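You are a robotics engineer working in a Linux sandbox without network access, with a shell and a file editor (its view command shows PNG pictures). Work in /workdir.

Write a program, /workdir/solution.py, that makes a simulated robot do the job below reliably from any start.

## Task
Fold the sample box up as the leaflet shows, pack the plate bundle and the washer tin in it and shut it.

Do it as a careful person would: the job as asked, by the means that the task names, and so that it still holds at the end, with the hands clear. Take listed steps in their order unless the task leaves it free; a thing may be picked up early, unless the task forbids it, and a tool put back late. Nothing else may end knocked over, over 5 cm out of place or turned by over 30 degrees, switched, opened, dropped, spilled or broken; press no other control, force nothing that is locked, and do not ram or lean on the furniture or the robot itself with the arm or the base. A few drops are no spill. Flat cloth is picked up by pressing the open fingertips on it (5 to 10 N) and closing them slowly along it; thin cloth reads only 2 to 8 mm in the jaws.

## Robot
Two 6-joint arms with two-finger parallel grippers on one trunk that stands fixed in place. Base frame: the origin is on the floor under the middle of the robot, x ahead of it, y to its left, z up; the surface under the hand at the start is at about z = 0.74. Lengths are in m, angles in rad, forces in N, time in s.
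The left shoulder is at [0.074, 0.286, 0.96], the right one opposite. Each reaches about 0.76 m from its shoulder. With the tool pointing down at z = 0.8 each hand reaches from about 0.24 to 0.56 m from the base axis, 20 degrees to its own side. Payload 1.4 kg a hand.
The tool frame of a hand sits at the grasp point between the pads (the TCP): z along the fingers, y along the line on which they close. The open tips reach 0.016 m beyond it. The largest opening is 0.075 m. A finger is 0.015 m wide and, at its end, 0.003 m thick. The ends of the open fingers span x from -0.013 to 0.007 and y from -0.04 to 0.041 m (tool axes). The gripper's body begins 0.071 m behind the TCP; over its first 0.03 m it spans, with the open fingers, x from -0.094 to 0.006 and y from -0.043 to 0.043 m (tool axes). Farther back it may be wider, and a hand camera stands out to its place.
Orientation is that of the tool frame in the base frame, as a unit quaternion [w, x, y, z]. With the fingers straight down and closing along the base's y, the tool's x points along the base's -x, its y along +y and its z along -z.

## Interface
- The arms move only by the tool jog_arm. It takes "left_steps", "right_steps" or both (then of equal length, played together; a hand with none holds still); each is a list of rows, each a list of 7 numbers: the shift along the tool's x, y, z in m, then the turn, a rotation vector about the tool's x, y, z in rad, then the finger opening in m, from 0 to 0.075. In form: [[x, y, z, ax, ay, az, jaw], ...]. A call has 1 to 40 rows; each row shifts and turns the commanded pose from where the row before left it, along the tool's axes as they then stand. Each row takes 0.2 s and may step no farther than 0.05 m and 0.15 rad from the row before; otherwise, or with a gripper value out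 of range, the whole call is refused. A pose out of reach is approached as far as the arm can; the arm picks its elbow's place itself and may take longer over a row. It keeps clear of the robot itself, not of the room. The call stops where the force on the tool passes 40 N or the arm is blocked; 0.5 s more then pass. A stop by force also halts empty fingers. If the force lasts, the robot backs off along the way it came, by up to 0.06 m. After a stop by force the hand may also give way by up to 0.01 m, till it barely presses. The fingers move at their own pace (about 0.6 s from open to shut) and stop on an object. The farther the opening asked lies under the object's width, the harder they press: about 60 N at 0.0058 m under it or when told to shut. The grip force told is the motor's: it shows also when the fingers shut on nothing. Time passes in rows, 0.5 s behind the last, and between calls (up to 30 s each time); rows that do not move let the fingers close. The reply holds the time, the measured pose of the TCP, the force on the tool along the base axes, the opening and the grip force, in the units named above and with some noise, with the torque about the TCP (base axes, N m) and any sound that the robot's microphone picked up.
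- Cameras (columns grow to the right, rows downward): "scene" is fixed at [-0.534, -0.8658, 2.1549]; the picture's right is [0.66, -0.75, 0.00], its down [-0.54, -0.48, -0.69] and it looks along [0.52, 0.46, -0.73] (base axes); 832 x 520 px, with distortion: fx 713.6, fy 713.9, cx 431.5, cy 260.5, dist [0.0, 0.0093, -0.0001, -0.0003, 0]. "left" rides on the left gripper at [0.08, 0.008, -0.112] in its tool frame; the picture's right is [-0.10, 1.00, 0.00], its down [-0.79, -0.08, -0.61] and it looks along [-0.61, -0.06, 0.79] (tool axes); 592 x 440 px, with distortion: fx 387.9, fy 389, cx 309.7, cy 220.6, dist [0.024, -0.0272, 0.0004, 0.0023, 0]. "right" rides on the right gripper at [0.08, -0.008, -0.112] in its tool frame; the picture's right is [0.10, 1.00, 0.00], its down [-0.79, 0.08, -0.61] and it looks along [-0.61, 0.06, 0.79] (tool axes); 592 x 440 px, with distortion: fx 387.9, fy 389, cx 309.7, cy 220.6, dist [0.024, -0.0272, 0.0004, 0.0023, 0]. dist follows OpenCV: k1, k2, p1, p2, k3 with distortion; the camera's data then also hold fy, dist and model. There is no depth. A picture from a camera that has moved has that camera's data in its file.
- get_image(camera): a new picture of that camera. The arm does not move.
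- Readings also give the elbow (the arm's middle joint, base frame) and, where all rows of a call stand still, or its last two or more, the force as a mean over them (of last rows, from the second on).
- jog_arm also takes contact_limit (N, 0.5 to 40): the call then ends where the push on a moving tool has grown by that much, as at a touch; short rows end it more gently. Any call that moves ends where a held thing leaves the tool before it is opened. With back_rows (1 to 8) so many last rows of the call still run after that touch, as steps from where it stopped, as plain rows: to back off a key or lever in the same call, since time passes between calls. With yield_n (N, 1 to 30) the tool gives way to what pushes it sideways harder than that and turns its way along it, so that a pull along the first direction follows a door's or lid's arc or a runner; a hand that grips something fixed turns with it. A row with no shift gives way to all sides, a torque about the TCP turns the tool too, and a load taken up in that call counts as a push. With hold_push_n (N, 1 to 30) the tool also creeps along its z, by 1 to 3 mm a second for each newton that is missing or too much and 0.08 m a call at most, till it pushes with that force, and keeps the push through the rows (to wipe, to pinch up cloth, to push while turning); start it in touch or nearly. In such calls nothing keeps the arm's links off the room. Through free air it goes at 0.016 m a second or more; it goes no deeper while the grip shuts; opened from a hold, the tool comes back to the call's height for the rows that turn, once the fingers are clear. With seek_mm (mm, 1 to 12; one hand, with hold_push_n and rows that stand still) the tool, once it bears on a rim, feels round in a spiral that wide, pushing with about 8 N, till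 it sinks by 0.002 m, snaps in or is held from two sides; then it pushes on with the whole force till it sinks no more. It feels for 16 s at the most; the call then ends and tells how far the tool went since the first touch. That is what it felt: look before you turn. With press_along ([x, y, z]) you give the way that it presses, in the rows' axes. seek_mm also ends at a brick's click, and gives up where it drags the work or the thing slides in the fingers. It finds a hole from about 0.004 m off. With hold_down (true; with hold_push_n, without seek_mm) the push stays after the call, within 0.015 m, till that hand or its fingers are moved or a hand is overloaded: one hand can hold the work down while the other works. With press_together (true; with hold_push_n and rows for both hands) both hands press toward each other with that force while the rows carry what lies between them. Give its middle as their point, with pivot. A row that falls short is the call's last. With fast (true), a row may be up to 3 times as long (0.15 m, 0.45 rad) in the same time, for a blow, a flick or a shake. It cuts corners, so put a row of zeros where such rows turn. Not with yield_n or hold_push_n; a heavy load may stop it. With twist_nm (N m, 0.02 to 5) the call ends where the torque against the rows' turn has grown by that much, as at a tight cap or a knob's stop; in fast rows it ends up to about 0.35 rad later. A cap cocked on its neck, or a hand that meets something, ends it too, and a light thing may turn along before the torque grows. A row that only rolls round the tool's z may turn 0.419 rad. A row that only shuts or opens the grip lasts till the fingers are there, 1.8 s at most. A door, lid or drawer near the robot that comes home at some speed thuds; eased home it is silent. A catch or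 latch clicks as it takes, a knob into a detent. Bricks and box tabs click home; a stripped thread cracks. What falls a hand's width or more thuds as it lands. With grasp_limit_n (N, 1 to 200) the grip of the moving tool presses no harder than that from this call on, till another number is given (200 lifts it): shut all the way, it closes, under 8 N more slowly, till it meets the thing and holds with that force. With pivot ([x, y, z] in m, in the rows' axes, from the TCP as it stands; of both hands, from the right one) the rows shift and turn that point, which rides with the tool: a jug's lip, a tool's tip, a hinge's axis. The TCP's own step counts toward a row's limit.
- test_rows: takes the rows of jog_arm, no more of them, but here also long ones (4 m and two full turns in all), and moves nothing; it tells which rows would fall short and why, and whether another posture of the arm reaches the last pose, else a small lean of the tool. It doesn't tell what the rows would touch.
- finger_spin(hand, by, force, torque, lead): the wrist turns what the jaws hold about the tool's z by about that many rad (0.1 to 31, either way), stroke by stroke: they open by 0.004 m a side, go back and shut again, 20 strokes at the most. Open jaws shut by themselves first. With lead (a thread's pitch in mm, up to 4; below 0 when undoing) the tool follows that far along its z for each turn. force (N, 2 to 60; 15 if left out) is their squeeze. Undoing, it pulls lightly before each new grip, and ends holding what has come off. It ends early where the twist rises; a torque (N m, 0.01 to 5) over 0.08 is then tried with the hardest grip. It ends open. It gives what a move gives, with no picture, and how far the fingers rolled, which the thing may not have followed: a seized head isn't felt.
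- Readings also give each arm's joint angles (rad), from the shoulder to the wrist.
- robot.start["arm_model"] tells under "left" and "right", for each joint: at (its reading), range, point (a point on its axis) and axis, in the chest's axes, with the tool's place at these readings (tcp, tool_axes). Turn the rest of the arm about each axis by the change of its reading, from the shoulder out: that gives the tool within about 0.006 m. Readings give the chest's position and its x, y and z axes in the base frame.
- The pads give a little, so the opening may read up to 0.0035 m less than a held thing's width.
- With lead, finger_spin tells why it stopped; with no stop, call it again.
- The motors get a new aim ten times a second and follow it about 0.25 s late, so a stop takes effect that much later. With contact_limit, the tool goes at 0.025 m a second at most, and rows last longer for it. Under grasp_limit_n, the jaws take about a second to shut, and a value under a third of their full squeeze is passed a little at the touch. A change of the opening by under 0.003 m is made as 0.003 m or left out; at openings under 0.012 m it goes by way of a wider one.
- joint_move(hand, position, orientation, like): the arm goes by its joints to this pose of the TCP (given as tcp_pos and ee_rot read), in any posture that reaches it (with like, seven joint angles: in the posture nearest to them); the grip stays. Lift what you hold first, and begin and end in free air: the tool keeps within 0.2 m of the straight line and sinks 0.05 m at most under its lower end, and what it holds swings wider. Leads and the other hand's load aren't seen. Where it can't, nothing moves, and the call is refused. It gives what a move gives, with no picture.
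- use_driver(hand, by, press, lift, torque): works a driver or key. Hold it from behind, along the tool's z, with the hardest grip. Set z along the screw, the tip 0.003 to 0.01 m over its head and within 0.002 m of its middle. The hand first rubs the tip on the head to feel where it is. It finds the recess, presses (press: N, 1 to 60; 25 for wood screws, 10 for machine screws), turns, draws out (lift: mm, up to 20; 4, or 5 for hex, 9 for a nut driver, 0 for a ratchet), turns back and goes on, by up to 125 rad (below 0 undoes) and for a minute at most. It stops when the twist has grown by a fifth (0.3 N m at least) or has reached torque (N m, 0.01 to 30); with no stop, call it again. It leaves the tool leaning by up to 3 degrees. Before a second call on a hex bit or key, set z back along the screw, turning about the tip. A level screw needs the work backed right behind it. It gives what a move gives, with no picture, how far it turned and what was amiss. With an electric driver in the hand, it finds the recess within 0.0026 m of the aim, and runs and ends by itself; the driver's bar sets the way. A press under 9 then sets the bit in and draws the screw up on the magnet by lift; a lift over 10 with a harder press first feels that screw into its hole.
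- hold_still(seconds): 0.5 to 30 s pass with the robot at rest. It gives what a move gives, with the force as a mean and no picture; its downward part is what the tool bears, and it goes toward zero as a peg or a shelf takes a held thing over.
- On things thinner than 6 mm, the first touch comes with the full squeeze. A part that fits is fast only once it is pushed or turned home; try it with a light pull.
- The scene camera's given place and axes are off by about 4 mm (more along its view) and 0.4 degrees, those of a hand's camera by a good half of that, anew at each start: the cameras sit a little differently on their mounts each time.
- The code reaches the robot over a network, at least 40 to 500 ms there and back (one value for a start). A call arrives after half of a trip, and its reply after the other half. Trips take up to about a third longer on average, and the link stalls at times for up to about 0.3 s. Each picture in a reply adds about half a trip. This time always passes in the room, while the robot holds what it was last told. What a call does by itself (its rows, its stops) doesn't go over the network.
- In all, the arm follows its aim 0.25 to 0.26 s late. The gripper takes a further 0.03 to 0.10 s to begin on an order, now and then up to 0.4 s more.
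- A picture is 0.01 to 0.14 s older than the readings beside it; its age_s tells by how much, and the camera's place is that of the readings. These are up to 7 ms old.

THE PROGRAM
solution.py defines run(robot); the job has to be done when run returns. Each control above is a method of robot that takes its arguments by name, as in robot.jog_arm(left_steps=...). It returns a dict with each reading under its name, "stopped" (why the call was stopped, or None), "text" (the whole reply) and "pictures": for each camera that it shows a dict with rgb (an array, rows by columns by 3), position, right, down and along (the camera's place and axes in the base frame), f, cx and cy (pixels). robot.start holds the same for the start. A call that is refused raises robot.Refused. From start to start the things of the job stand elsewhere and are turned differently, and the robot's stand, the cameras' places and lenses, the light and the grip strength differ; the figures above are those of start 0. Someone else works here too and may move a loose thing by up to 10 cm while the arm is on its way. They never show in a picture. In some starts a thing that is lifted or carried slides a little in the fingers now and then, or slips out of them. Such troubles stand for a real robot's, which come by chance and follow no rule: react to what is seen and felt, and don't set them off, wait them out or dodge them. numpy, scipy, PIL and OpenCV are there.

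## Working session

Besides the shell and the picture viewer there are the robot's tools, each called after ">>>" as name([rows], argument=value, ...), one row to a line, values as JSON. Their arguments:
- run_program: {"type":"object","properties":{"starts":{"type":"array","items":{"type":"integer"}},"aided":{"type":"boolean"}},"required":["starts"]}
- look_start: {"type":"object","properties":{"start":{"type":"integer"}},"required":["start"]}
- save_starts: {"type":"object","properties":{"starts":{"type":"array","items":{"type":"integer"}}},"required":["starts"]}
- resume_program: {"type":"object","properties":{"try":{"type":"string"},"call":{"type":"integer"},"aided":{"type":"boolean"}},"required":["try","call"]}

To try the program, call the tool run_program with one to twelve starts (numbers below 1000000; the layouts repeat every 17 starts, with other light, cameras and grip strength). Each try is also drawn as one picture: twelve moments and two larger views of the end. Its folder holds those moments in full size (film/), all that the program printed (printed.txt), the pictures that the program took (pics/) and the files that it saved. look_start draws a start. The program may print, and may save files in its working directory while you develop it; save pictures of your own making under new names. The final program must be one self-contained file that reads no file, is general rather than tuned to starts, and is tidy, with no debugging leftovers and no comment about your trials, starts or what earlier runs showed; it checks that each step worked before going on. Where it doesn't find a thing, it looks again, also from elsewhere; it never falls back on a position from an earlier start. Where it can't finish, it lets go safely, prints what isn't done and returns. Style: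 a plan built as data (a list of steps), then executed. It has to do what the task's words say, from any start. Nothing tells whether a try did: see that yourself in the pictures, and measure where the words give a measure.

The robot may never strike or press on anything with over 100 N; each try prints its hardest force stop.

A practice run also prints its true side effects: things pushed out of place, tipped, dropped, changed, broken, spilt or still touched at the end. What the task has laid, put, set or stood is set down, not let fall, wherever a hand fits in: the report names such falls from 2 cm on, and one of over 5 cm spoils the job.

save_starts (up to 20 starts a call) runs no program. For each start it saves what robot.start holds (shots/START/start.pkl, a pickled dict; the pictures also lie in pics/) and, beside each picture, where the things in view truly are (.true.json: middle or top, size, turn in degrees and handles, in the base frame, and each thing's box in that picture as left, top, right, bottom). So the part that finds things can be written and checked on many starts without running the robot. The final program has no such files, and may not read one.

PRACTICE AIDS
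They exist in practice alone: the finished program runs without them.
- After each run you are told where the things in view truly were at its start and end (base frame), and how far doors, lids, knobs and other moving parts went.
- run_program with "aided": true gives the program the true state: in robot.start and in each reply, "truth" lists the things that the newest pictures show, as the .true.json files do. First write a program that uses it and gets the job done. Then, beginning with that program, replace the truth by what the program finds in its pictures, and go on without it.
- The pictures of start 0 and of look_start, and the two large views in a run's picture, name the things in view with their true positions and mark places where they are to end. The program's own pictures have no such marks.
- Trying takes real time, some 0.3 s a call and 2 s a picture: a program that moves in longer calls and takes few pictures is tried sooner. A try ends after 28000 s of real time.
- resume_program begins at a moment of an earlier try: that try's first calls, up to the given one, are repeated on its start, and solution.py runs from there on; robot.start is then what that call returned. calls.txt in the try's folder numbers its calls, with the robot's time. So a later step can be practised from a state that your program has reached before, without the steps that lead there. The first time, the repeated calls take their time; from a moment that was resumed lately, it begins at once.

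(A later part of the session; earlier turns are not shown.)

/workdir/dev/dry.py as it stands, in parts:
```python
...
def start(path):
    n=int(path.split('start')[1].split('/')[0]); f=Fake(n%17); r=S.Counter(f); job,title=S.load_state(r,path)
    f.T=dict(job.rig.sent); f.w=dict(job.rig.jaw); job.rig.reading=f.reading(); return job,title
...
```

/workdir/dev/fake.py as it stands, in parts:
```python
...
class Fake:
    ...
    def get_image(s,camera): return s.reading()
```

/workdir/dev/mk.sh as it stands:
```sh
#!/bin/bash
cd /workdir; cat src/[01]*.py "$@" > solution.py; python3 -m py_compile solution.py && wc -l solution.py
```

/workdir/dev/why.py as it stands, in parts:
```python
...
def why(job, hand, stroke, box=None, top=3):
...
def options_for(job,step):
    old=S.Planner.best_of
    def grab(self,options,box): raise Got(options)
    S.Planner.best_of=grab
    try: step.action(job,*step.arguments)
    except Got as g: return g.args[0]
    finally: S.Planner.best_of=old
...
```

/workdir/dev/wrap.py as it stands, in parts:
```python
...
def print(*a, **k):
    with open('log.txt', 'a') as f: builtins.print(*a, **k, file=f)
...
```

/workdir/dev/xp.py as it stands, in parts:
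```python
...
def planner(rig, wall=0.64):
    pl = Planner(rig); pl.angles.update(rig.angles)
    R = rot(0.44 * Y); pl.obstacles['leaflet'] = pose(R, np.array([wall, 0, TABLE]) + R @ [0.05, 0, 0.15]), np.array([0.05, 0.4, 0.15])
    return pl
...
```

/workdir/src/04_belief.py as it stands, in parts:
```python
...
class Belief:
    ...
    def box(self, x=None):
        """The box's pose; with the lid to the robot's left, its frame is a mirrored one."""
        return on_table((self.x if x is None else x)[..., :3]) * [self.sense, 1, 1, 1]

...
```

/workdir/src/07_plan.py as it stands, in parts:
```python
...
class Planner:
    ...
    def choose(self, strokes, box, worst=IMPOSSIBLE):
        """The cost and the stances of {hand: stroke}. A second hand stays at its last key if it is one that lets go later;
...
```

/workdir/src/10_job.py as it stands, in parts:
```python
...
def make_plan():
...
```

```bash
cd /workdir && cat src/08_eyes.py
```

```text
# ---------------------------------------------------------------- looking
# Views are given as for the left hand: the way from the thing to the camera, the distance, and the tool's lean and cant.

SEARCHES = [{h: (np.array([x, y * SIDE[h], TABLE]), (azimuth, 0.42, 0, 0)) for h in SIDE}
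            for x, y, azimuth in ((0.37, 0.3, 3.6), (0.38, 0.08, 1.9), (0.3, 0.28, 1.9), (0.52, 0.25, 2.6), (0.32, 0.12, 3.0), (0.42, 0.46, 3.6))]
CALIBRATIONS = [(1.6, 0.3, 0.45, 0.0), (1.3, 0.33, -0.3, 0.1), (2.9, 0.3, 0.1, 0.4), (4.6, 0.3, 0.4, 0.0)]
WATCHES = grid(np.arange(0.9, 4.7, 0.4), (0.28, 0.37), (-0.25, 0.05, 0.35), [0])
WATCHING_JAW = 0.012
EITHER_WAY = ['base', 'back wall']


def carried_by(names, lies_on='base'):
    """The panels that move when these creases bend."""
    if lies_on in names:
        return carried_by(set(names) - {lies_on}) + [name for name in PANELS if name not in carried_by([lies_on])]
    names = list(names)
    for name in CREASES:
        if PANELS[name].parent in names:
            names.append(name)
    return names


def groups(names):
    """Creases that give way together go by one name."""
    heads = {'front wall' if name in FRONT else 'back wall' if name == 'lid' else name for name in names}
    return [name for name in CREASES if name in heads]


def angle_choices(group):
    """The angles that the creases of a group may have."""
    if group == 'front wall':
        wall, top, share = grid(np.arange(0, 95, 7.5), np.arange(0, 95, 15), (0.15, 0.6, 1)).T
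        return dict(zip(FRONT, np.unique([wall, top, top * share], axis=1)))
    if group == 'back wall':
        return dict(zip(('back wall', 'lid'), grid(np.arange(0, 95, 3.0), np.arange(0, 100, 6.0)).T))
    return {group: np.arange(-45 if group.endswith(' ear') else -6, 135, 3.0)}


def likeliest_shape(views, expected, order, one_by_one):
    """Finds groups of creases in turn among all the angles they may have, if one by one at first without those to come.
    Gives the score, the angles, and the least margin by which a group beat all that are unlike it."""
    angles, margins, score = {}, {}, 0.0
    for number, group in enumerate(order * min(len(order), 2)):
        choices = angle_choices(group)
        scores = shape_scores(views, {**expected, **angles}, choices, carried_by(order[number + 1:] * one_by_one))
        scores -= sum(1.5 * np.minimum(np.abs(a - expected[name]) / 30, 1) for name, a in {**angles, **choices}.items())
        score, best = scores.max(), {name: a[scores.argmax()] for name, a in choices.items()}
        margins[group] = score - scores[sum(np.abs(a - best[name]) for name, a in choices.items()) > 14 * len(best)].max()
        angles.update(best)
    return score, angles, min(margins.values(), default=np.inf)


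def item_view(place):
    return {'left' if place[1] > 0 else 'right': (np.r_[place[:2], TABLE], (2.4, 0.33, 0.3, 0))}


def fits(fit, share):
    return fit is not None and fit.found.sum() >= max(20, share * fit.shown.sum())


class Eyes:
    """Keeps the belief and the map up with what the hands' cameras see."""

    def __init__(self, rig, planner):
        self.rig, self.belief, self.planner, self.room = rig, rig.belief, planner, planner.room
        self.white, self.blind = {}, {h: Blind(rig.robot.start['pictures'][h], self.belief.lens(h), WATCHING_JAW) for h in SIDE}

    def sight(self, hand):
        picture = self.rig.robot.get_image(camera=hand)['pictures'][hand]
        if hand not in self.white:
            self.white[hand] = white_of(picture)
        hiding = self.planner.resting(OTHER[hand])
        if self.rig.carrying == hand:
            hiding = np.vstack([hiding, placed(self.rig.tool(hand), row_of_balls([-0.016, 0, 0.01], [0.016, 0, 0.01], 0.025, 0.025, 3))])
        return Sight(self.belief, hand, picture, self.white[hand], self.rig.opening(hand), hiding)

    def visit(self, views):
        """Takes a picture for each of {hand: (point, view)}."""
        aims = {}
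        for hand, view in views.items():
            aims[hand] = self.planner.viewpoint(hand, *view, aims.get(OTHER[hand]))
        self.planner.travel(aims)
        return [self.sight(hand) for hand in views]

    def box_ends(self):
        """The end of the box that is each hand's."""
        lid = apply(panel_poses(self.belief.shape)['lid'], [0, 0.21, 0])
        return dict(zip(SIDE, sorted(apply(self.belief.box(), np.array([[0, -0.05, 0.01], lid * [1, 0.9, 0.6]])), key=lambda p: -p[1])))

    def watch(self, names, known):
        """Takes the two pictures that add most to what is known of each panel, above all of these."""
        belief, aims, poses = self.belief, {}, panel_poses(self.belief.shape)
        weights = np.where(np.isin(list(PANELS), carried_by(names, belief.lies_on)), 2.0, 0.6) + 5 * np.isin(list(PANELS), names)
        middle = np.mean([apply(poses[name], np.r_[PANELS[name].outline.mean(0), 0]) for name in names or ['base']], 0)
        for hand, end in sorted(self.box_ends().items(), key=lambda pair: np.linalg.norm(pair[1] - apply(belief.box(), middle))):
            targets = np.repeat([end, apply(belief.box(), middle)], len(WATCHES), 0)
            T, q, cost = self.planner.viewpoints(hand, targets, np.tile(WATCHES, (2, 1)), WATCHING_JAW, aims.get(OTHER[hand]))
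            cost += 0.3 * np.linalg.norm(q - self.rig.q[hand], axis=1)
            free = np.argsort(cost)[:80]
            gains = telling_edges(self.blind[hand], inv(T[free] @ belief.lens(hand)) @ belief.box(), belief.shape)
            best = (cost[free] + np.exp(-(known + gains) / 8) @ weights).argmin()
            aims[hand] = Aim(T[free[best]], WATCHING_JAW) if cost[free[best]] < IMPOSSIBLE else PARK[hand]
            known += gains[best]
        self.planner.travel(aims)
        return [self.sight(hand) for hand in aims]

    def fit(self, sight, unsure=()):
        self.belief.move_on(sight.hand, sight.q)
        return fit_box(sight, carried_by(unsure, self.belief.lies_on))

    def register(self, sight, share=0.55):
        """Learns from a picture, if the box's edges in it fit."""
        fit = self.fit(sight)
        if fits(fit, share):
            self.belief.learn(self.belief.difference(sight.hand, sight.q, fit.view, fit.creases), fit.information)
        return fit

    def agreement(self, sights, strictness=1):
        """Learns from the pictures; gives the edge points found in them less so many times those missed."""
        return sum((1 + strictness) * fit.found.sum() - strictness * fit.shown.sum() for fit in map(self.register, sights) if fit)

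    def likeliest(self, trial, guesses):
        """Tries each guess from the present belief. Gives what the trial gave for the best one, and the belief that it left."""
        before, outcomes = deepcopy(vars(self.belief)), []
        for guess in guesses:
            outcomes.append((*trial(guess), deepcopy(vars(self.belief))))
            vars(self.belief).update(deepcopy(before))
        return max(outcomes, key=lambda outcome: outcome[0])

    def find_blank(self, sights):
        """Tries the best match of each picture, either way round, on all the pictures."""
        def trial(guess):
            _, place, first = guess
            self.belief.sense = -np.sign(np.cos(place[2]))
            self.belief.place(place, 0.05, 0.1)
            return self.agreement(sorted(sights, key=lambda sight: sight is not first), 2),

        pattern = box_pattern(sights[0], inv(sights[0].camera()) @ on_table([0.4, 0.1, np.pi]), 0.014)
        places = grid(np.arange(0.2, 0.6, 0.015), np.arange(-0.3, 0.36, 0.015), np.arange(-1.57, 1.57, 0.07))
        guesses = [(*best_place(sight, pattern, places + turn * Z), sight) for sight in sights for turn in (0, np.pi)]
        score, state = self.likeliest(trial, sorted(guesses, key=lambda guess: -guess[0])[:6])
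        if score > 150:
            vars(self.belief).update(state)
        return score > 150

    def spot(self, name, sights, near=None):
        place = spot_item(name, sights, near)
        if place is not None:
            self.room.items[name] = place
        return place is not None

    def survey(self):
        """Finds the blank and the items, maps the table, and learns the arms' errors from views of the blank."""
        sights, found = self.visit(SEARCHES[0]), False
        for views in SEARCHES[1:]:
            sights += self.visit(views)
            for sight in sights[:4] if len(sights) == 4 else ():
                learn_finger_ends(self.belief, sight.hand, sight.picture, self.rig.opening(sight.hand))
            found = found or self.find_blank(sights)
            if all([self.spot(name, sights) for name in ITEMS]) and found:
                break
        if not found:
            raise Failure('the blank is not to be seen')
        self.room.draw(sights, self.belief.box())
        for view in CALIBRATIONS:
            for sight in self.visit({hand: (end, view) for hand, end in self.box_ends().items()}):
                learn_finger_ends(self.belief, sight.hand, sight.picture, self.rig.opening(sight.hand))
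                self.register(sight)
                sights.append(sight)
        for name, place in list(self.room.items.items()):
            sights += self.visit(item_view(place))
            self.spot(name, sights, place)
        self.room.draw(sights, self.belief.box())

    def find_item(self, name):
        """Looks for an item where it was, then all over the table."""
        near = self.room.items.pop(name, None)
        views = [] if near is None else [item_view(near)]
        if not any(self.spot(name, self.visit(view)) for view in views + SEARCHES):
            raise Failure('the %s is not to be seen' % name)

    def follow_box(self, sights, unsure):
        """Takes the box to be elsewhere if its outline shows better there; tells whether it does."""
        places = np.vstack([self.belief.x[:3], around(self.belief.x[:3], 0.13, 0.008, 0.5, 0.04)])
        scores = sum(sight.match(box_pattern(sight, sight.view(), 0.008, carried_by(unsure, self.belief.lies_on)), places) for sight in sights)
        self.belief.place(places[scores.argmax()], 0.008, 0.03)
        return scores.max() > scores[0] + 0.1

    def scan(self, views, names):
        """Finds creases anew; tells whether they were plain to see."""
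        order = groups(names)
        _, angles, margin = max((likeliest_shape(views, self.belief.shape, order, way) for way in (False, True)[:len(order) or 1]), key=lambda b: b[0])
        self.belief.assume(angles)
        return margin > 4

    def amiss(self, views):
        """The creases whose panels do not show where they are believed to be."""
        plainly, seen = np.swapaxes([evidence(sight, view, self.belief.shape) for sight, view in views.items()], 0, 1) * EDGE_CUT
        shown, seen = plainly.sum(0) @ OWNED, (plainly * seen).sum(0) @ OWNED
        return [name for name, should, does in zip(PANELS, shown, seen) if should > 8 and does < 0.35 * should and name in CREASES]

    def make_out(self, sights, unsure, rest, moved):
        """Fits the box, resting on this panel, to the pictures: first its sure panels, then the unsure creases and any
        that prove amiss. Gives a score, the creases that were in doubt, and whether they were plain to see."""
        self.belief.rests = [rest]
        if moved and not self.follow_box(sights, groups(unsure)):
            return 0, unsure, False
        views = {sight: fit.view for sight in sights for fit in [self.fit(sight, groups(unsure))] if fits(fit, 0.4)}
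        if not views:
            return 0, unsure, False
        plain = self.scan(views, unsure)
        amiss = set(self.amiss(views)) - unsure - set(self.belief.fixed)
        if amiss:
            plain = self.scan(views, unsure | amiss)
        return self.agreement(sights), unsure | amiss, plain

    def look(self, unsure=()):
        """Looks at the box with both hands and finds the unsure creases anew, from more sides till they are plain to see."""
        belief = self.belief
        belief.loosen(0.003, 0.02, 0.03)
        before, sights, known = deepcopy(vars(belief)), [], np.zeros(len(PANELS))
        unsure = {*unsure, *belief.rests[1:]} - set(belief.fixed)
        for last in (False, False, True):
            sights += self.watch(list(unsure), known)
            vars(belief).update(deepcopy(before))
            score, doubted, plain, state = self.likeliest(lambda guess: self.make_out(sights, unsure, *guess), product(belief.rests, (False, True)))
            if score > 15:
                vars(belief).update(state)
                unsure = doubted
                if plain or last:
                    return
        if belief.fixed:
            belief.rests = EITHER_WAY
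        raise Failure('the box is not to be made out')

    def glance(self, hand):
        """Makes sure from close by that the box is where it was, and sharpens the aim."""
        self.belief.loosen(0.0005, 0.002)
        sight = self.sight(hand)
        if not fits(self.register(sight, 0.6), 0.5):
            plainly, seen = evidence(sight, sight.view(), self.belief.shape)
            if plainly.sum() > 45 and plainly @ seen < 0.55 * plainly.sum():
                raise Failure('the box is not where it was')
```

```bash
cd /workdir && cat dev/why.py; grep -n "ITEMS\b" -A3 src/03_card.py src/05_sight.py | head -20; cd dev; ls ../runs/083_start16/state03*; python3 why.py 083_start16 "pack the plate bundle" | cut -c1-220 | head -20
```

```text
from dry import *
def why(job, hand, stroke, box=None, top=3):
    pl=job.planner; b=job.belief; box=b.box() if box is None else box
    q,margin=b.joints(hand,np.stack([S.key_pose(box,stroke.stances,k) for k in stroke.keys],1))
    extra,share=S.lead(hand,q,np.array([box[:3,:3]@k.force for k in stroke.keys]),S.END); asked=q+extra
    spare=np.minimum(asked-S.LIMITS[:,0],S.LIMITS[:,1]-asked).min(-1); m=np.minimum(margin,spare+0.1)
    room=np.array([pl.room.gap(S.arm_balls(hand,q[:,i],k.jaw)) for i,k in enumerate(stroke.keys)]).T
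    trunk=np.array([np.minimum(S.trunk_gap(S.arm_balls(hand,q[:,i],k.jaw))-0.008,S.trunk_gap(S.arm_balls(hand,asked[:,i],k.jaw))-0.006) for i,k in enumerate(stroke.keys)]).T
    work=np.array([pl.work_gap(S.arm_balls(hand,q[:,i],k.jaw),box,k.shape,stroke.touches) for i,k in enumerate(stroke.keys)]).T
    soft=lambda g,w:3*np.maximum(0,1-g/w)**2+5*(g<0)
    cost=stroke.costs+8*(1-share.min(1))**2+soft(m.min(1)-0.04,0.2)+soft(np.minimum(room,trunk).min(1),0.025)+soft(work.min(1),0.008)
    for s in np.argsort(cost)[:top]:
        i=work[s].argmin(); k=stroke.keys[i]; balls=S.arm_balls(hand,q[s,i],k.jaw)
        near=sorted((round(float(S.block_gaps(balls,T,h).min())*1000),n,int(S.block_gaps(balls,T,h).argmin())) for n,(T,h) in zip(S.PANELS,S.panel_blocks(box,k.shape or b.shape)))[:3]
        print(hand,'cost %.1f'%cost[s],'z',stroke.stances[s][:,2].round(2).tolist(),'x',stroke.stances[s][:,0].round(2).tolist(),'margin %.2f@%d'%(m[s].min(),m[s].argmin()),'share %.2f'%share[s].min(),'room %.0f@%d trunk %.0f@%d work %.0f@%d'%(room[s].min()*1000,room[s].argmin(),trunk[s].min()*1000,trunk[s].argmin(),work[s].min()*1000,i),near if work[s].min()<0.004 else '')
class Got(Exception): pass
def options_for(job,step):
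    old=S.Planner.best_of
    def grab(self,options,box): raise Got(options)
    S.Planner.best_of=grab
    try: step.action(job,*step.arguments)
    except Got as g: return g.args[0]
    finally: S.Planner.best_of=old
SHAPES={}
def shape_before(title):
    sh={n:0.0 for n in S.CREASES}
    for st in S.make_plan():
        if st.title==title: return sh,st
        a=st.arguments; f=st.action.__name__
        sh.update({a[0]:14} if f in('pry','hoist') else {a[0]:82} if f=='stand_up' else {a[0]:0.6*a[2]} if f=='fold_in' else {a[0]:85} if f=='tuck' else {n:90 for n in S.FRONT+('near side','far side','near front ear','far front ear')} if f=='roll' else {'back wall':40} if f=='tilt' else {})
def setup(run,title,place=None):
    job,_=start(sorted(glob.glob(f'/workdir/runs/{run}/state*.pkl'))[1]); job.belief.x[:3]=job.station if place is None else place
    for n in list(job.room.items):
        if job.in_the_way(n)>0 and 'pack' not in title: del job.room.items[n]
    sh,st=shape_before(title); job.belief.assume(sh); job.belief.rests=['back wall' if title=='set the tray down' else 'base']; return job,st
if __name__=='__main__':
    job,st=setup(sys.argv[1],sys.argv[2]); 
    for o in options_for(job,st)[:int(sys.argv[3]) if len(sys.argv)>3 else 2]:
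        print('option',job.planner.choose(o,job.belief.box())[0])
        for h,s in o.items(): why(job,h,s,top=2)
src/05_sight.py:289:ITEMS = {'plate bundle': Item(0.047, 0.08, 3.8, np.arange(0, np.pi, 0.26), plate_pattern()),
src/05_sight.py-290-         'washer tin': Item(0.054, 0.054, 1.0, [0.0], [('red', ring(0.024, 0.014), 0.05), ('red', ring(0.032, 0.014), -0.05)])}
src/05_sight.py-291-
src/05_sight.py-292-
--
src/05_sight.py:294:    return len(ITEMS[name].turns) == 1
src/05_sight.py-295-
src/05_sight.py-296-
src/05_sight.py-297-def item_outline(name, T):
src/05_sight.py:298:    item = ITEMS[name]
src/05_sight.py-299-    return apply(T, ring(item.across / 2, 0) if is_round(name) else grid(*(np.linspace(-0.5, 0.5, 4) * size for size in (item.length, item.across)), [0]))
src/05_sight.py-300-
src/05_sight.py-301-
--
src/05_sight.py:304:    item, best = ITEMS[name], (0.55, None)
src/05_sight.py-305-    xs, ys = (np.arange(0.12, 0.8, 0.006), np.arange(-0.65, 0.65, 0.006)) if near is None else near[:2, None] + np.arange(-0.13, 0.13, 0.004)
src/05_sight.py-306-    for sight in sights:
src/05_sight.py-307-        layer, middles = item.pattern[0][0], grid(xs, ys)
../runs/083_start16/state0310.pkl
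../runs/083_start16/state0324.pkl
../runs/083_start16/state0338.pkl
../runs/083_start16/state0345.pkl
../runs/083_start16/state0352.pkl
../runs/083_start16/state0359.pkl
../runs/083_start16/state0366.pkl
../runs/083_start16/state0373.pkl
../runs/083_start16/state0380.pkl
../runs/083_start16/state0387.pkl
../runs/083_start16/state0394.pkl
option 124.24977725849956
right cost 27.5 z [0.0, 0.0, -1.0] x [-0.0, -1.0, -0.0] margin -0.31@6 share 1.00 room 145@5 trunk 43@2 work 7@7 
right cost 29.9 z [0.0, 0.1, -1.0] x [-0.0, -1.0, -0.1] margin -0.34@6 share 1.00 room 144@5 trunk 30@2 work 7@7 
option 0.6023999925890104
right cost 0.4 z [-0.0, -0.2, -0.98] x [0.0, 0.98, -0.2] margin 0.19@4 share 1.00 room 147@5 trunk 18@2 work 11@7 
right cost 1.6 z [-0.0, -0.3, -0.96] x [0.0, 0.96, -0.3] margin 0.38@4 share 1.00 room 149@6 trunk 7@2 work 11@7 
```

```bash
cd /workdir/dev && cat > why2.py <<'E'
from why import *
job,title=start(sys.argv[1]); st=[s for s in S.make_plan() if s.title==(os.environ.get('T') or title)][0]; print(st.title)
if os.environ.get('AT'): job.belief.x[:3]=np.array(eval(os.environ['AT']))/[1000,1000,57.3]
O=options_for(job,st)
for o in O[int(os.environ.get('F',0)):][:int(sys.argv[2]) if len(sys.argv)>2 else 2]:
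    print('option %.1f'%job.planner.choose(o,job.belief.box())[0],end=' ')
    for h,s in o.items(): why(job,h,s,top=int(os.environ.get('TOP',1)))
E
python3 why2.py /workdir/runs/083_start16/state0345.pkl 8 | cut -c1-230;  python3 why2.py /workdir/runs/083_start6/state0329.pkl 8 | cut -c1-230
```

```text
pack the plate bundle
option 123.1 right cost 26.4 z [-0.0, -0.1, -1.0] x [-0.0, -1.0, 0.1] margin -0.29@6 share 1.00 room 105@2 trunk 41@2 work 6@7 
option 104.6 right cost 3.6 z [-0.0, -0.2, -0.98] x [0.0, 0.98, -0.2] margin 0.13@4 share 1.00 room 125@2 trunk 1@2 work 10@7 
option 115.8 right cost 19.2 z [0.0, -0.1, -1.0] x [0.0, -1.0, 0.1] margin -0.20@6 share 1.00 room 105@2 trunk 41@2 work 11@7 
option 113.6 right cost 16.7 z [0.0, -0.39, -0.92] x [-0.0, 0.92, -0.39] margin 0.07@4 share 1.00 room 116@7 trunk -20@2 work 11@7 
option 105.1 right cost 3.2 z [-0.2, -0.0, -0.98] x [0.98, 0.0, -0.2] margin 0.15@4 share 1.00 room 116@7 trunk 1@2 work 11@7 
option 117.8 right cost 19.9 z [-0.2, -0.0, -0.98] x [-0.98, -0.0, 0.2] margin -0.19@4 share 1.00 room 103@0 trunk 55@2 work 3@7 [(3, 'near side', 38), (7, 'near back ear', 17), (11, 'base', 30)]
option 115.8 right cost 28.5 z [-0.48, 0.0, -0.88] x [0.88, 0.0, -0.48] margin 0.15@4 share 1.00 room 146@5 trunk -28@1 work -1@7 [(-1, 'inner wall', 5), (-1, 'wall top', 5), (2, 'near front ear', 5)]
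option 111.0 right cost 25.8 z [-0.3, 0.0, -0.96] x [-0.96, 0.0, 0.3] margin -0.09@4 share 1.00 room 101@0 trunk 61@6 work -5@7 [(-5, 'inner wall', 25), (-3, 'near side', 38), (-3, 'wall top', 25)]
pack the plate bundle
option 108.4 right cost 3.4 z [-0.0, -0.0, -1.0] x [0.0, 1.0, -0.0] margin 0.09@4 share 1.00 room 121@2 trunk 6@2 work 7@7 
option 118.1 right cost 19.4 z [-0.0, -0.2, -0.98] x [-0.0, -0.98, 0.2] margin -0.18@6 share 1.00 room 123@1 trunk 32@2 work 3@7 [(3, 'near back ear', 39), (10, 'base', 30), (14, 'far back ear', 19)]
option 115.6 right cost 17.6 z [0.0, -0.56, -0.83] x [-0.0, 0.83, -0.56] margin 0.24@2 share 1.00 room 124@5 trunk -24@0 work 3@7 [(3, 'far side', 25), (4, 'far wing', 51), (12, 'base', 0)]
option 112.9 right cost 13.3 z [0.0, -0.2, -0.98] x [0.0, -0.98, 0.2] margin -0.09@6 share 1.00 room 112@6 trunk 32@2 work 6@7 
option 109.3 right cost 3.2 z [-0.0, -0.0, -1.0] x [1.0, 0.0, -0.0] margin 0.10@4 share 1.00 room 106@7 trunk 6@2 work 19@2 
option 131.6 right cost 25.5 z [-0.1, -0.0, -1.0] x [1.0, 0.0, -0.1] margin -0.26@0 share 1.00 room 116@5 trunk 6@1 work 23@2 
option 116.6 right cost 24.9 z [-0.56, 0.0, -0.83] x [0.83, 0.0, -0.56] margin 0.24@2 share 1.00 room 139@2 trunk -24@0 work -0@7 [(0, 'front wall', 4), (1, 'wall top', 4), (4, 'near front ear', 4)]
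option 117.6 right cost 20.4 z [-0.2, 0.0, -0.98] x [-0.98, 0.0, 0.2] margin -0.17@4 share 1.00 room 123@1 trunk 32@2 work 1@7 [(1, 'front wall', 36), (2, 'near side', 18), (2, 'wall top', 36)]
```

```bash
cd /workdir && for r in 14; do echo "#### $r"; grep -v "^ *fit" runs/083_start$r/log.txt | sed -n '/=== .*fold the back wall up attempt 0/,$p' | cut -c1-190 | head -75; done
```

```text
#### 14
=== #274 705s fold the back wall up attempt 0
    plan cost 1.5 option 5 of 36 {'l': ([0.0, 0.28, -0.96], [0.0, -0.96, -0.28])} at [404.5  94.2] 3.7s
      #277 l aim [86.6 30.8 56.5] miss [ 0.2  5.8 -0.2] F [ 1.6 -2.3  3.7] w1.9
      #279 l aim [86.7 30.  98.6] miss [-2.4 -1.2  0.4] F [ 0.7  1.4 -1. ] w40.0
  #284 754s cpu60  base [404.9  99.  180.6] err [-4.8 -3.5 -0.2] tilt 0
      bw 37(36) lid -2(-0) flap 8(8) nw 13(12) nbe 89(89) fw 8(9) fbe 86(86~)
=== #284 754s fold the far wing in attempt 0
    plan cost 1.3 option 1 of 3 {'r': ([-0.06, -0.64, -0.76], [0.08, 0.76, -0.64]), 'l': ([0.07, 0.07, -1.0], [0.71, 0.69, 0.1])} at [404.9  99. ] 2.2s
      #287 l aim [ 20.  145.    3.8] miss [ 0.7 -0.7 -1.2] F [ 1.8  0.1 24.2] w35.0
      #290 r aim [-139.6  233.     1.2] miss [ 1.6 -1.   0.7] F [-1.5  0.7  4. ] w44.6
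      #291 r aim [-51.  233.   17.7] miss [ 33.6   6.9 -12.5] F [1.  3.  9.6] w20.3
      #293 r aim [-61.3 233.   90.6] miss [ 2.3 -0.3 -0.2] F [-1.3 -0.5 -0.6] w20.5
      #295 l aim [ 20.  128.1  96.4] miss [ 0.8  0.7 -0.9] F [ 2.4 -1.   0.5] w35.0
  #301 815s cpu75  back wall [404.2  99.9 180.6] err [-5.4 -1.3 -0.3] tilt 32
      bw 33(33) flap 8(8) nw 12(12) nbe 89(89) fw 82(82) fbe 86(86)
=== #301 815s fold the far wing in attempt 1
    plan cost 1.7 option 0 of 3 {'r': ([0.0, -0.64, -0.76], [0.0, 0.76, -0.64]), 'l': ([-0.0, -0.0, -1.0], [0.72, 0.7, -0.0])} at [404.2  99.9] 2.1s
      #304 l aim [ -0. 138.   3.] miss [-0.2 -1.5  0. ] F [ 1.4  0.2 24.2] w35.0
      #307 r aim [-50.3 233.   15.4] miss [ 39.1   8.2 -10.5] F [ 1.8  1.8 10.2] w19.5
      #309 r aim [-54.2 233.   82.7] miss [ 0.8  0.5 -1.3] F [ 0.1 -0.2 -0.2] w19.8
      #311 l aim [ -0.  124.9  88.4] miss [-1.8 -2.4  1. ] F [-0.2 -0.3 -0.3] w35.0
  #315 878s cpu80  back wall [403.8 100.  180.8] err [-5.8 -1.  -0.1] tilt 32
      bw 33(32) flap 8(8) nw 12(12) nbe 88(88) fw 84(82) fbe 85(86~)
=== #315 878s fold the far wing in attempt 2
    plan cost 2.3 option 1 of 3 {'r': ([0.0, -0.64, -0.76], [0.0, 0.76, -0.64]), 'l': ([0.14, 0.14, -0.98], [0.7, 0.68, 0.2])} at [403.8 100. ] 2.1s
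      #318 l aim [ 20.  145.    4.6] miss [ 0.1 -0.   0.5] F [ 1.1 -0.9 24.4] w35.0
      #321 r aim [-49.6 233.   13.7] miss [37.9  7.5 -8.8] F [-0.1  4.  12.2] w21.1
      #323 r aim [-53.3 233.   81.3] miss [ 0.1 -1.  -0.6] F [-0.6  0.5 -1.5] w21.4
      #325 l aim [ 20.  130.7  93.9] miss [ 0.  -1.2  0.5] F [ 2.  -0.7 -0.7] w35.0
  #329 933s cpu85  back wall [404.  100.5 180.8] err [-5.8 -0.5 -0. ] tilt 32
      bw 33(32) flap 8(8) nw 12(12) nbe 88(88) fw 84(82) fbe 85(86~)
=== #329 933s fold the far wing in attempt 2
    plan cost 1.6 option 1 of 3 {'r': ([0.0, -0.64, -0.76], [0.0, 0.76, -0.64]), 'l': ([0.07, 0.07, -1.0], [0.71, 0.69, 0.1])} at [404.  100.5] 1.9s
      #332 l aim [ 20.  145.    3.8] miss [ 0.6 -1.4 -1.3] F [ 0.6  0.7 22.4] w35.0
      #335 r aim [-49.6 233.   13.7] miss [38.6  6.1 -8.8] F [1.1 2.4 9.8] w21.4
      #337 r aim [-53.3 233.   81.3] miss [ 1.7 -1.1 -1.3] F [-0.1 -0.3 -0.4] w21.8
      #339 l aim [ 20.  130.6  93.1] miss [-1.1 -0.7  1.4] F [ 3.5 -1.7 -1.2] w35.0
  #343 990s cpu89  back wall [403.5 100.8 180.7] err [-6.1 -1.2 -0.1] tilt 32
      bw 33(32) flap 8(8) nw 13(12) nbe 88(88) fw 83(83) fbe 86(86~)
=== #343 990s fold the far wing in attempt 2
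    plan cost 2.2 option 2 of 3 {'r': ([0.0, -0.64, -0.76], [0.0, 0.76, -0.64]), 'l': ([0.1, 0.17, -0.98], [0.51, 0.84, 0.2])} at [403.5 100.8] 2.2s
      #346 l aim [ 20.  170.    4.6] miss [ 0.5 -0.8  0.4] F [-0.2  0.9 19.8] w35.0
      #349 r aim [-49.6 233.   13.7] miss [35.3  6.2 -9.1] F [ 1.3  2.4 11.7] w18.6
      #351 r aim [-53.3 233.   81.3] miss [-0.6 -0.  -1. ] F [ 0.6  0.3 -1.1] w18.9
      #353 l aim [ 20.  151.8 107.3] miss [-0.1  1.8 -0.1] F [ 0.2 -1.2 -0.1] w35.0
  #357 1048s cpu95  back wall [403.9 101.  180.7] err [-5.7 -0.8 -0.1] tilt 32
      bw 33(32) flap 8(8) nw 13(12) nbe 88(88) fw 85(84) fbe 86(86~)
END fold the far wing in 1055s
```

```bash
cd /workdir && grep -n "wing" src/03_card.py | cut -c1-220; for r in 080_start7 080_start12 083_start1 083_start6 083_start13 083_start16 083_start9; do echo "#### $r"; grep -v "^ *fit" runs/$r/log.txt | sed -n '/=== .*fold the far wing in attempt 0/,/=== .*fold the flap in/p' | grep -E "===|plan cost|w(1[5-9]|2[0-9])\.|^      bw|^fold|!!" | grep -v "aim \[.* [6-9][0-9]\.[0-9]*\] miss" | cut -c1-150 | sed 's/^ *//' | head -32; done
```

```text
24:    wing = [(82.2, 143.5), (90, 145), (98, 150.5), (108, 159), (116, 170), (129.5, 194), (129.5, 265), (82.2, 282.5)]
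28:        drawn[which + ' wing'] = 'lid', (82.2 * s, 213), (s, 0), np.multiply(wing, (s, 1))
77:def blank_drawing():
79:    drawing = np.full((1400, 1400), -1, np.int32)
81:        cv2.fillPoly(drawing, [np.round(panel.outline * 2000 + 700).astype(np.int32)], number)
82:    return drawing
85:DRAWING = blank_drawing()
97:        corners, following = panel.outline, np.roll(panel.outline, -1, 0)
98:        sense = np.sign((corners[:, 0] * following[:, 1] - corners[:, 1] * following[:, 0]).sum())
99:        for a, b in zip(corners, following):
#### 080_start7
=== #282 800s fold the far wing in attempt 0
plan cost 1.7 option 1 of 3 {'r': ([-0.06, -0.64, -0.76], [0.08, 0.76, -0.64]), 'l': ([0.07, 0.07, -1.0], [0.71, 0.69, 0.1])} at [398.6  96.5] 1.7
#289 r aim [-51.  233.   17.9] miss [10.6 -0.9 -6.6] F [-0.3  1.3  8. ] w19.8
bw 32 flap 8 nw 9 nbe 89 fw 102 fbe 86
=== #302 866s fold the near wing in attempt 0
plan cost 1.4 option 1 of 3 {'r': ([-0.06, -0.64, -0.76], [0.08, 0.76, -0.64]), 'l': ([-0.2, 0.0, -0.98], [0.98, -0.01, -0.2])} at [397.6  96. ] 1
#309 r aim [ 51.  213.   19.5] miss [-3.3 -2.4 -4. ] F [ 1.5 -0.7  3.1] w19.2
bw 32 flap 9 nw 99 nbe 88 fw 103 fbe 86
=== #316 930s fold the flap in attempt 0
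#### 080_start12
=== #253 710s fold the far wing in attempt 0
plan cost 1.7 option 0 of 3 {'r': ([0.0, -0.64, -0.76], [0.0, 0.76, -0.64]), 'l': ([-0.0, -0.0, -1.0], [0.72, 0.7, -0.0])} at [402.7 104.3] 2.3s
#260 r aim [-51.  233.   17.4] miss [12.9  0.2 -7. ] F [-1.1  1.2  7.8] w19.8
bw 32 flap 10 nw 13 nbe 86 fw 103 fbe 86
=== #271 773s fold the near wing in attempt 0
plan cost 2.0 option 0 of 3 {'r': ([-0.06, -0.64, -0.76], [0.08, 0.76, -0.64]), 'l': ([-0.19, 0.05, -0.98], [0.94, -0.26, -0.2])} at [402.3 103.9]
#278 r aim [ 51.  213.   16.1] miss [ 7.2  9.3 -9.3] F [ 1.2 -0.   0.8] w19.8
bw 32 flap 9 nw 14 nbe 86 fw 102 fbe 87
=== #288 836s fold the near wing in attempt 1
plan cost 2.6 option 0 of 3 {'r': ([-0.06, -0.64, -0.76], [0.08, 0.76, -0.64]), 'l': ([-0.19, 0.05, -0.98], [0.94, -0.26, -0.2])} at [402.2 103.3]
#295 r aim [ 50.3 213.   17.8] miss [-3.7 -0.8 -0.7] F [ 0.3 -1.2  3.2] w20.2
bw 32 flap 9 nw 97 nbe 86 fw 103 fbe 87
=== #302 900s fold the flap in attempt 0
#### 083_start1
=== #240 664s fold the far wing in attempt 0
plan cost 2.8 option 1 of 3 {'r': ([0.0, -0.64, -0.76], [0.0, 0.76, -0.64]), 'l': ([0.07, 0.07, -1.0], [0.71, 0.69, 0.1])} at [392.   91.2] 1.9s
#247 r aim [-51.  233.   18.9] miss [13.6  1.6 -7.1] F [-0.9  0.4  6.2] w20.5
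bw 33(33) flap 9(8) nw 11(11) nbe 89(87) fw 102(103) fbe 85(84)
=== #260 734s fold the near wing in attempt 0
plan cost 1.7 option 1 of 3 {'r': ([-0.06, -0.64, -0.76], [0.08, 0.76, -0.64]), 'l': ([-0.2, 0.0, -0.98], [0.98, -0.01, -0.2])} at [392.8  90.5] 2
#267 r aim [ 51.  213.   20.6] miss [-4.4 -0.1 -1.9] F [ 1.  -0.3  3. ] w20.2
fold the near wing in: an arm was stopped: out of reach
#278 r aim [ 54.2 240.2 116.6] miss [ 0.3  1.3 -0.7] F [ 0.3  0.2 -1. ] w20.2
#279 r aim [ 55.5 253.7 143.3] miss [ 0.8 -0.2 -0.2] F [1.1 0.3 0. ] w20.2
#280 r aim [ 56.9 267.3 170. ] miss [-1.8  0.5  0.8] F [-2.2  0.9 -0.5] w20.2
bw 33(33) flap 9(8) nw 100(95) nbe 87(87) fw 100(103) fbe 85(84)
=== #284 806s fold the flap in attempt 0
#### 083_start6
=== #265 722s fold the far wing in attempt 0
plan cost 1.8 option 1 of 3 {'r': ([-0.06, -0.64, -0.76], [0.08, 0.76, -0.64]), 'l': ([-0.19, -0.05, -0.98], [-0.95, -0.24, 0.2])} at [402.4  54.7
#272 r aim [-51.  233.   16.5] miss [ 42.2   2.8 -11.5] F [-0.3  2.2  6.5] w19.7
bw 30(30) flap 8(8) nw 12(11) nbe 88(88) fw 79(77) fbe 84(84)
=== #280 781s fold the far wing in attempt 1
plan cost 1.1 option 1 of 3 {'r': ([0.0, -0.56, -0.83], [0.0, 0.83, -0.56]), 'l': ([-0.29, -0.07, -0.96], [-0.93, -0.24, 0.3])} at [401.6  54.1] 1
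#286 r aim [-50.3 233.   15.2] miss [16.9 -1.5 -5.8] F [-1.5 -0.1  7.6] w20.0
bw 30(30) flap 8(8) nw 11(11) nbe 89(88) fw 105(103) fbe 84(84)
=== #294 839s fold the near wing in attempt 0
plan cost 3.4 option 1 of 3 {'r': ([-0.03, -0.29, -0.96], [-0.1, -0.95, 0.3]), 'l': ([0.11, 0.37, -0.92], [-0.26, -0.88, -0.39])} at [402.5  53.3]
#301 r aim [ 51.  213.   19.8] miss [-1.8 -0.4 -1.5] F [ 1.6 -1.3  3.2] w20.0
bw 30(30) flap 8(8) nw 94(94) nbe 89(88) fw 103(103) fbe 84(84)
=== #308 890s fold the flap in attempt 0
#### 083_start13
=== #280 863s fold the far wing in attempt 0
plan cost 7.5 option 1 of 3 {'r': ([-0.05, -0.48, -0.88], [-0.09, -0.87, 0.48]), 'l': ([-0.56, -0.31, -0.76], [0.67, 0.37, -0.64])} at [440.2  90.
#287 r aim [-51.  233.   19.2] miss [ 9.6  0.6 -7.6] F [-2.3 -0.5  4.5] w20.6
bw 33(33) flap 9(8) nw 13(12) nbe 89(88) fw 101(103) fbe 87(87~)
=== #294 919s fold the near wing in attempt 0
plan cost 2.6 option 1 of 3 {'r': ([0.03, -0.29, -0.96], [0.1, -0.95, 0.3]), 'l': ([-0.28, 0.08, -0.96], [0.92, -0.26, -0.3])} at [440.5  91.4] 2.
#301 r aim [ 51.  213.   16.9] miss [-4.3 -0.7 -2.3] F [ 2.2 -1.7  3. ] w20.3
bw 33(33) flap 9(8~) nw 100(99) nbe 89(88) fw 103(103~) fbe 87(86)
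=== #308 976s fold the flap in attempt 0
#### 083_start16
=== #296 768s fold the far wing in attempt 0
plan cost 1.2 option 1 of 3 {'r': ([-0.06, -0.64, -0.76], [0.08, 0.76, -0.64]), 'l': ([0.07, 0.07, -1.0], [0.71, 0.69, 0.1])} at [404.2  97.7] 2.2
#303 r aim [-51.  233.   18.3] miss [14.   0.8 -6.7] F [-0.9  1.4 10.2] w21.5
bw 33(33~) flap 9(8) nw 12(10) nbe 88(88) fw 101(103) fbe 86(86~)
=== #310 824s fold the near wing in attempt 0
plan cost 1.5 option 1 of 3 {'r': ([0.03, -0.29, -0.96], [0.1, -0.95, 0.3]), 'l': ([-0.19, 0.05, -0.98], [0.94, -0.26, -0.2])} at [403.6  98.9] 2.
#317 r aim [ 51.  213.   19.7] miss [-4.9  0.3 -3.8] F [ 1.4 -0.5  2.7] w19.6
bw 33(33) flap 10(8~) nw 99(97) nbe 88(88) fw 102(103~) fbe 86(86)
=== #324 877s fold the flap in attempt 0
#### 083_start9
=== #273 834s fold the far wing in attempt 0
plan cost 8.6 option 1 of 3 {'r': ([-0.06, -0.56, -0.83], [-0.08, -0.82, 0.56]), 'l': ([0.07, 0.07, -1.0], [0.71, 0.69, 0.1])} at [438.3  97.5] 1.
#280 r aim [-51.  233.   17.8] miss [ 8.1  1.1 -7.6] F [-0.6  0.9  7.6] w20.1
bw 32(32) flap 9(8) nw 13(12) nbe 89(88) fw 102(103) fbe 87(87)
=== #291 900s fold the near wing in attempt 0
plan cost 2.2 option 0 of 3 {'r': ([-0.06, -0.64, -0.76], [0.08, 0.76, -0.64]), 'l': ([-0.19, 0.05, -0.98], [0.94, -0.26, -0.2])} at [439.   95.9]
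fold the near wing in: an arm was stopped: out of reach
#306 r aim [ 48.8 224.4  52.2] miss [ 1.4 -1.   0.8] F [-0.7 -0.4 -0.5] w19.5
#308 r aim [ 51.7 252.  105.4] miss [ 0.1  0.8 -0.8] F [ 1.1  0.5 -1.1] w19.5
#309 r aim [ 53.1 265.9 132. ] miss [ 1.1  0.6 -1.8] F [-0.4  0.2 -0.3] w19.5
bw 31(30) lid -3(-2) flap 9(8) nw 77(78) nbe 89(88) fw 104(103) fbe 87(87)
=== #313 954s fold the near wing in attempt 1
plan cost 2.6 option 1 of 3 {'r': ([0.03, -0.29, -0.96], [0.1, -0.95, 0.3]), 'l': ([-0.1, 0.38, -0.92], [0.24, -0.89, -0.39])} at [430.  104.2] 2.
!! #317 stopped in row 8 (right hand): the force on the tool passed its limit at 42 N (the readings are from
fold the near wing in: an arm was stopped: stopped in row 8 (right hand): the force on the tool passed its limit at 42 N (the readings are from after 
bw 31(30) flap 9(8~) nw 84(78!!) nbe 89(88) fw 103(103~) fbe 87(87)
=== #333 1013s fold the near wing in attempt 2
plan cost 3.4 option 1 of 3 {'r': ([0.0, -0.3, -0.96], [0.0, -0.96, 0.3]), 'l': ([-0.1, 0.38, -0.92], [0.24, -0.89, -0.39])} at [429.4 103. ] 2.1s
#340 r aim [ 49.6 213.   14.8] miss [ -9.8   9.7 -12. ] F [ 0.3 -0.3  1.1] w21.4
bw 31(30) flap 8(8) nw 80(78) nbe 88(88) fw 103(103) fbe 86(87)
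=== #354 1098s fold the near wing in attempt 2
plan cost 4.0 option 1 of 3 {'r': ([0.03, -0.29, -0.96], [0.1, -0.95, 0.3]), 'l': ([-0.08, 0.29, -0.96], [0.25, -0.92, -0.3])} at [429.8 102.8] 2.
#360 r aim [ 49.6 213.   14.8] miss [-12.5   9.3 -12.1] F [ 0.8 -0.4  1.2] w19.2
bw 31(30) flap 9(8~) nw 79(78) nbe 88(88) fw 103(103~) fbe 86(87)
=== #368 1154s fold the near wing in attempt 2
plan cost 3.2 option 1 of 3 {'r': ([0.03, -0.29, -0.96], [0.1, -0.95, 0.3]), 'l': ([-0.08, 0.29, -0.96], [0.25, -0.92, -0.3])} at [430.  103.4] 1.
#374 r aim [ 49.6 213.   14.8] miss [-12.3   9.3 -12.3] F [ 0.2 -0.4  1.5] w19.8
bw 31(30) flap 8(8~) nw 87(78!!) nbe 89(88) fw 103(103~) fbe 87(87)
```

```bash
cd /workdir && sed -n '/=== .*fold the near wing in attempt 0/,/=== #354/p' runs/083_start9/log.txt | cut -c1-200; grep "\*\*" runs/083_start1/log.txt | cut -c1-200;  sed -n '/fold the near wing in attempt 0/,/arm was stopped/p' runs/083_start1/log.txt | cut -c1-200 | tail -5
```

```text
=== #291 900s fold the near wing in attempt 0
    plan cost 2.2 option 0 of 3 {'r': ([-0.06, -0.64, -0.76], [0.08, 0.76, -0.64]), 'l': ([-0.19, 0.05, -0.98], [0.94, -0.26, -0.2])} at [439.   95.9] 2.2s
    fit #293 l 49/50 [-1.4 -1.3 -0.1] 0.1s
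      #294 l aim [ -0.  138.    3.4] miss [ 1.8  1.3 -0.1] F [-0.9 -0.1 21.2] w35.0
    fit #296 r 28/47 [0. 0. 0.] 0.0s
      #297 r aim [139.1 213.    1.3] miss [ 4.  -0.1 -2.1] F [0.7 1.  1.7] w45.0
  ** #298 right hand out of reach, approached as far as the arm can: row 20 (row 20: the arm would meet the other arm; short by 0.
fold the near wing in: an arm was stopped: out of reach
      #303 l aim [  5.6 137.1  33.3] miss [-0.   0.2 -0.5] F [-2.   1.4  0.2] w35.0
      #304 l aim [  9.5 136.   63. ] miss [-0.  -0.9 -1.7] F [-0.8 -0.2 -0.6] w35.0
      #305 l aim [ 13.4 135.   92.8] miss [ 0.1 -1.8 -2.7] F [ 0.6 -0.4 -0.6] w35.0
      #306 r aim [ 48.8 224.4  52.2] miss [ 1.4 -1.   0.8] F [-0.7 -0.4 -0.5] w19.5
      #307 r aim [ 50.3 238.2  78.8] miss [ 2.  -0.4 -1.1] F [ 0.9 -0.3 -0.1] w19.5
      #308 r aim [ 51.7 252.  105.4] miss [ 0.1  0.8 -0.8] F [ 1.1  0.5 -1.1] w19.5
      #309 r aim [ 53.1 265.9 132. ] miss [ 1.1  0.6 -1.8] F [-0.4  0.2 -0.3] w19.5
    fit #312 r 96/133 [-8.  -3.8 -0.5] 0.1s
    fit #313 l 118/186 [ 1.3 -0.5  0.1] 0.1s
  #313 954s cpu85  base [430.  104.2 191.4] err [-2.4  1.5  0.5] tilt 0
      bw 31(30) lid -3(-2) flap 9(8) nw 77(78) nbe 89(88) fw 104(103) fbe 87(87)
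=== #313 954s fold the near wing in attempt 1
    plan cost 2.6 option 1 of 3 {'r': ([0.03, -0.29, -0.96], [0.1, -0.95, 0.3]), 'l': ([-0.1, 0.38, -0.92], [0.24, -0.89, -0.39])} at [430.  104.2] 2.1s
    fit #315 l 43/52 [-0.2  0.9  0.2] 0.1s
      #316 l aim [-20.  145.    3.8] miss [-0.1 -0.3  0.7] F [ 0.3 -0.8 17.2] w35.0
  !! #317 stopped in row 8 (right hand): the force on the tool passed its limit at 42 N (the readings are from
fold the near wing in: an arm was stopped: stopped in row 8 (right hand): the force on the tool passed its limit at 42 N (the readings are from after the stop); the commanded pose is now the measured 
      #322 l aim [-20.2 138.1  35.4] miss [ 2.  -0.8 -1.3] F [-1.7  1.4 -0.9] w35.0
      #323 l aim [-18.1 130.3  64.3] miss [ 0.5 -2.3 -2.4] F [-0.3  0.3 -1.1] w35.0
      #324 l aim [-16.  122.5  93.2] miss [ 1.2 -0.2 -1.6] F [ 1.3 -1.5 -0.9] w35.0
    fit #326 r 97/168 [-0.7 -1.5 -0.1] 0.1s
    fit #327 l 100/123 [ 0.6 -1.3  0.1] 0.1s
    fit #326 r 70/143 [ 0. -0.  0.] 0.1s
    fit #327 l 99/123 [ 3.7 13.8  0.1] 0.1s
    fit #326 r 24/94 [0. 0. 0.] 0.1s
    fit #327 l 14/109 [0. 0. 0.] 0.1s
    fit #329 r 16/106 [0. 0. 0.] 0.1s
    fit #330 l 34/79 [0. 0. 0.] 0.1s
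    fit #326 r 96/168 [-1.1 -1.4 -0.2] 0.1s
    fit #327 l 100/123 [ 0.8 -1.5  0.1] 0.1s
    fit #329 r 137/253 [0. 0. 0.] 0.1s
    fit #330 l 58/70 [0.6 0.4 0.1] 0.1s
    fit #326 r 69/143 [0. 0. 0.] 0.1s
    fit #327 l 95/123 [ 3.7 13.7  0.1] 0.1s
    fit #329 r 137/253 [0. 0. 0.] 0.1s
    fit #330 l 58/70 [0.5 0.9 0.1] 0.1s
    fit #326 r 8/62 [0. 0. 0.] 0.1s
    fit #327 l 26/97 [0. 0. 0.] 0.1s
    fit #329 r 24/100 [0. 0. 0.] 0.1s
    fit #330 l 13/75 [0. 0. 0.] 0.1s
    fit #332 r 20/103 [ 0. -0.  0.] 0.1s
    fit #333 l NONE [0. 0. 0.] 0.0s
    fit #326 r 81/161 [0. 0. 0.] 0.0s
    fit #327 l 96/122 [-0.5 -2.9  0.3] 0.1s
    fit #329 r 135/253 [0. 0. 0.] 0.0s
    fit #330 l 58/70 [-0.   0.8  0. ] 0.0s
    fit #332 r 143/253 [-1.1  0.9 -0.4] 0.1s
    fit #333 l 26/41 [ 0.6  0.4 -0.3] 0.0s
    fit #326 r 69/143 [0. 0. 0.] 0.1s
    fit #327 l 95/123 [ 3.7 13.7  0.1] 0.1s
    fit #329 r 138/253 [0. 0. 0.] 0.1s
    fit #330 l 58/70 [0.5 0.9 0.1] 0.1s
    fit #332 r 144/253 [-1.2  1.1 -0.4] 0.1s
    fit #333 l 26/41 [ 0.8  0.5 -0.3] 0.1s
  #333 1013s cpu116  back wall [429.4 103.  191.5] err [-3.6  2.3  0.5] tilt 30
      bw 31(30) flap 9(8~) nw 84(78!!) nbe 89(88) fw 103(103~) fbe 87(87)
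=== #333 1013s fold the near wing in attempt 2
    plan cost 3.4 option 1 of 3 {'r': ([0.0, -0.3, -0.96], [0.0, -0.96, 0.3]), 'l': ([-0.1, 0.38, -0.92], [0.24, -0.89, -0.39])} at [429.4 103. ] 2.1s
    fit #336 l 79/83 [-0.2  0.1 -0.5] 0.1s
      #337 l aim [-20.  145.    3.8] miss [-0.5 -0.1  0.5] F [-0.1  0.7 17.6] w35.0
    fit #339 r 30/32 [-0.1 -0.4 -0. ] 0.0s
      #340 r aim [ 49.6 213.   14.8] miss [ -9.8   9.7 -12. ] F [ 0.3 -0.3  1.1] w21.4
      #342 r aim [ 53.2 213.   82.3] miss [-0.6  2.7  0. ] F [ 1.1  0.9 -0.4] w21.4
      #344 l aim [-20.  132.1  91.3] miss [ 0.7 -0.2 -2.3] F [ 1.3 -1.  -1.8] w35.0
    fit #347 r 58/92 [-0.9 -0.6  0. ] 0.0s
    fit #348 l 94/117 [ 0.9  0.  -0.1] 0.0s
    fit #350 r 49/63 [ 0.5  0.7 -0.7] 0.0s
    fit #351 l 105/154 [0.6 0.7 0.3] 0.0s
    fit #347 r 58/92 [-0.9 -0.6  0. ] 0.0s
    fit #348 l 94/117 [ 0.9  0.  -0.1] 0.1s
    fit #350 r 49/63 [ 0.5  0.6 -0.7] 0.0s
    fit #351 l 105/154 [0.6 0.7 0.3] 0.0s
    fit #353 r 133/227 [-0.7 -0.7  0.3] 0.1s
    fit #354 l 95/117 [ 0.2 -0.7  0.1] 0.1s
  #354 1098s cpu128  back wall [429.8 102.8 191.4] err [-3.2  1.9  0.4] tilt 30
      bw 31(30) flap 8(8) nw 80(78) nbe 88(88) fw 103(103) fbe 86(87)
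=== #354 1098s fold the near wing in attempt 2
  ** #179 heard: click, click
  ** #269 right hand out of reach, approached as far as the arm can: row 8 (row 8: the arm would meet the other arm; short by 0.01
    fit #265 r 30/43 [-1.   1.1  0.5] 0.1s
      #266 r aim [139.4 213.    1.3] miss [ 4.3 -0.8  3.6] F [ 2.   5.3 13.3] w44.8
      #267 r aim [ 51.  213.   20.6] miss [-4.4 -0.1 -1.9] F [ 1.  -0.3  3. ] w20.2
  ** #269 right hand out of reach, approached as far as the arm can: row 8 (row 8: the arm would meet the other arm; short by 0.01
fold the near wing in: an arm was stopped: out of reach
```

```bash
cd /workdir && cat > dev/x.py <<'E'
def run(robot):
    print(robot.start['text'][:1500])
    robot.get_image(camera='scene'); robot.get_image(camera='right')
E
dev/mk.sh dev/wrap.py dev/x.py; sed -n 314,322p runs/083_start9/calls.txt
```

```text
2333 solution.py
314 966.9 s jog_arm
315 967.1 s get_image
316 974.4 s jog_arm
317 976.7 s jog_arm
318 977.7 s joint_move
319 978.7 s joint_move
320 979.7 s joint_move
321 980.8 s joint_move
322 982.2 s jog_arm
```

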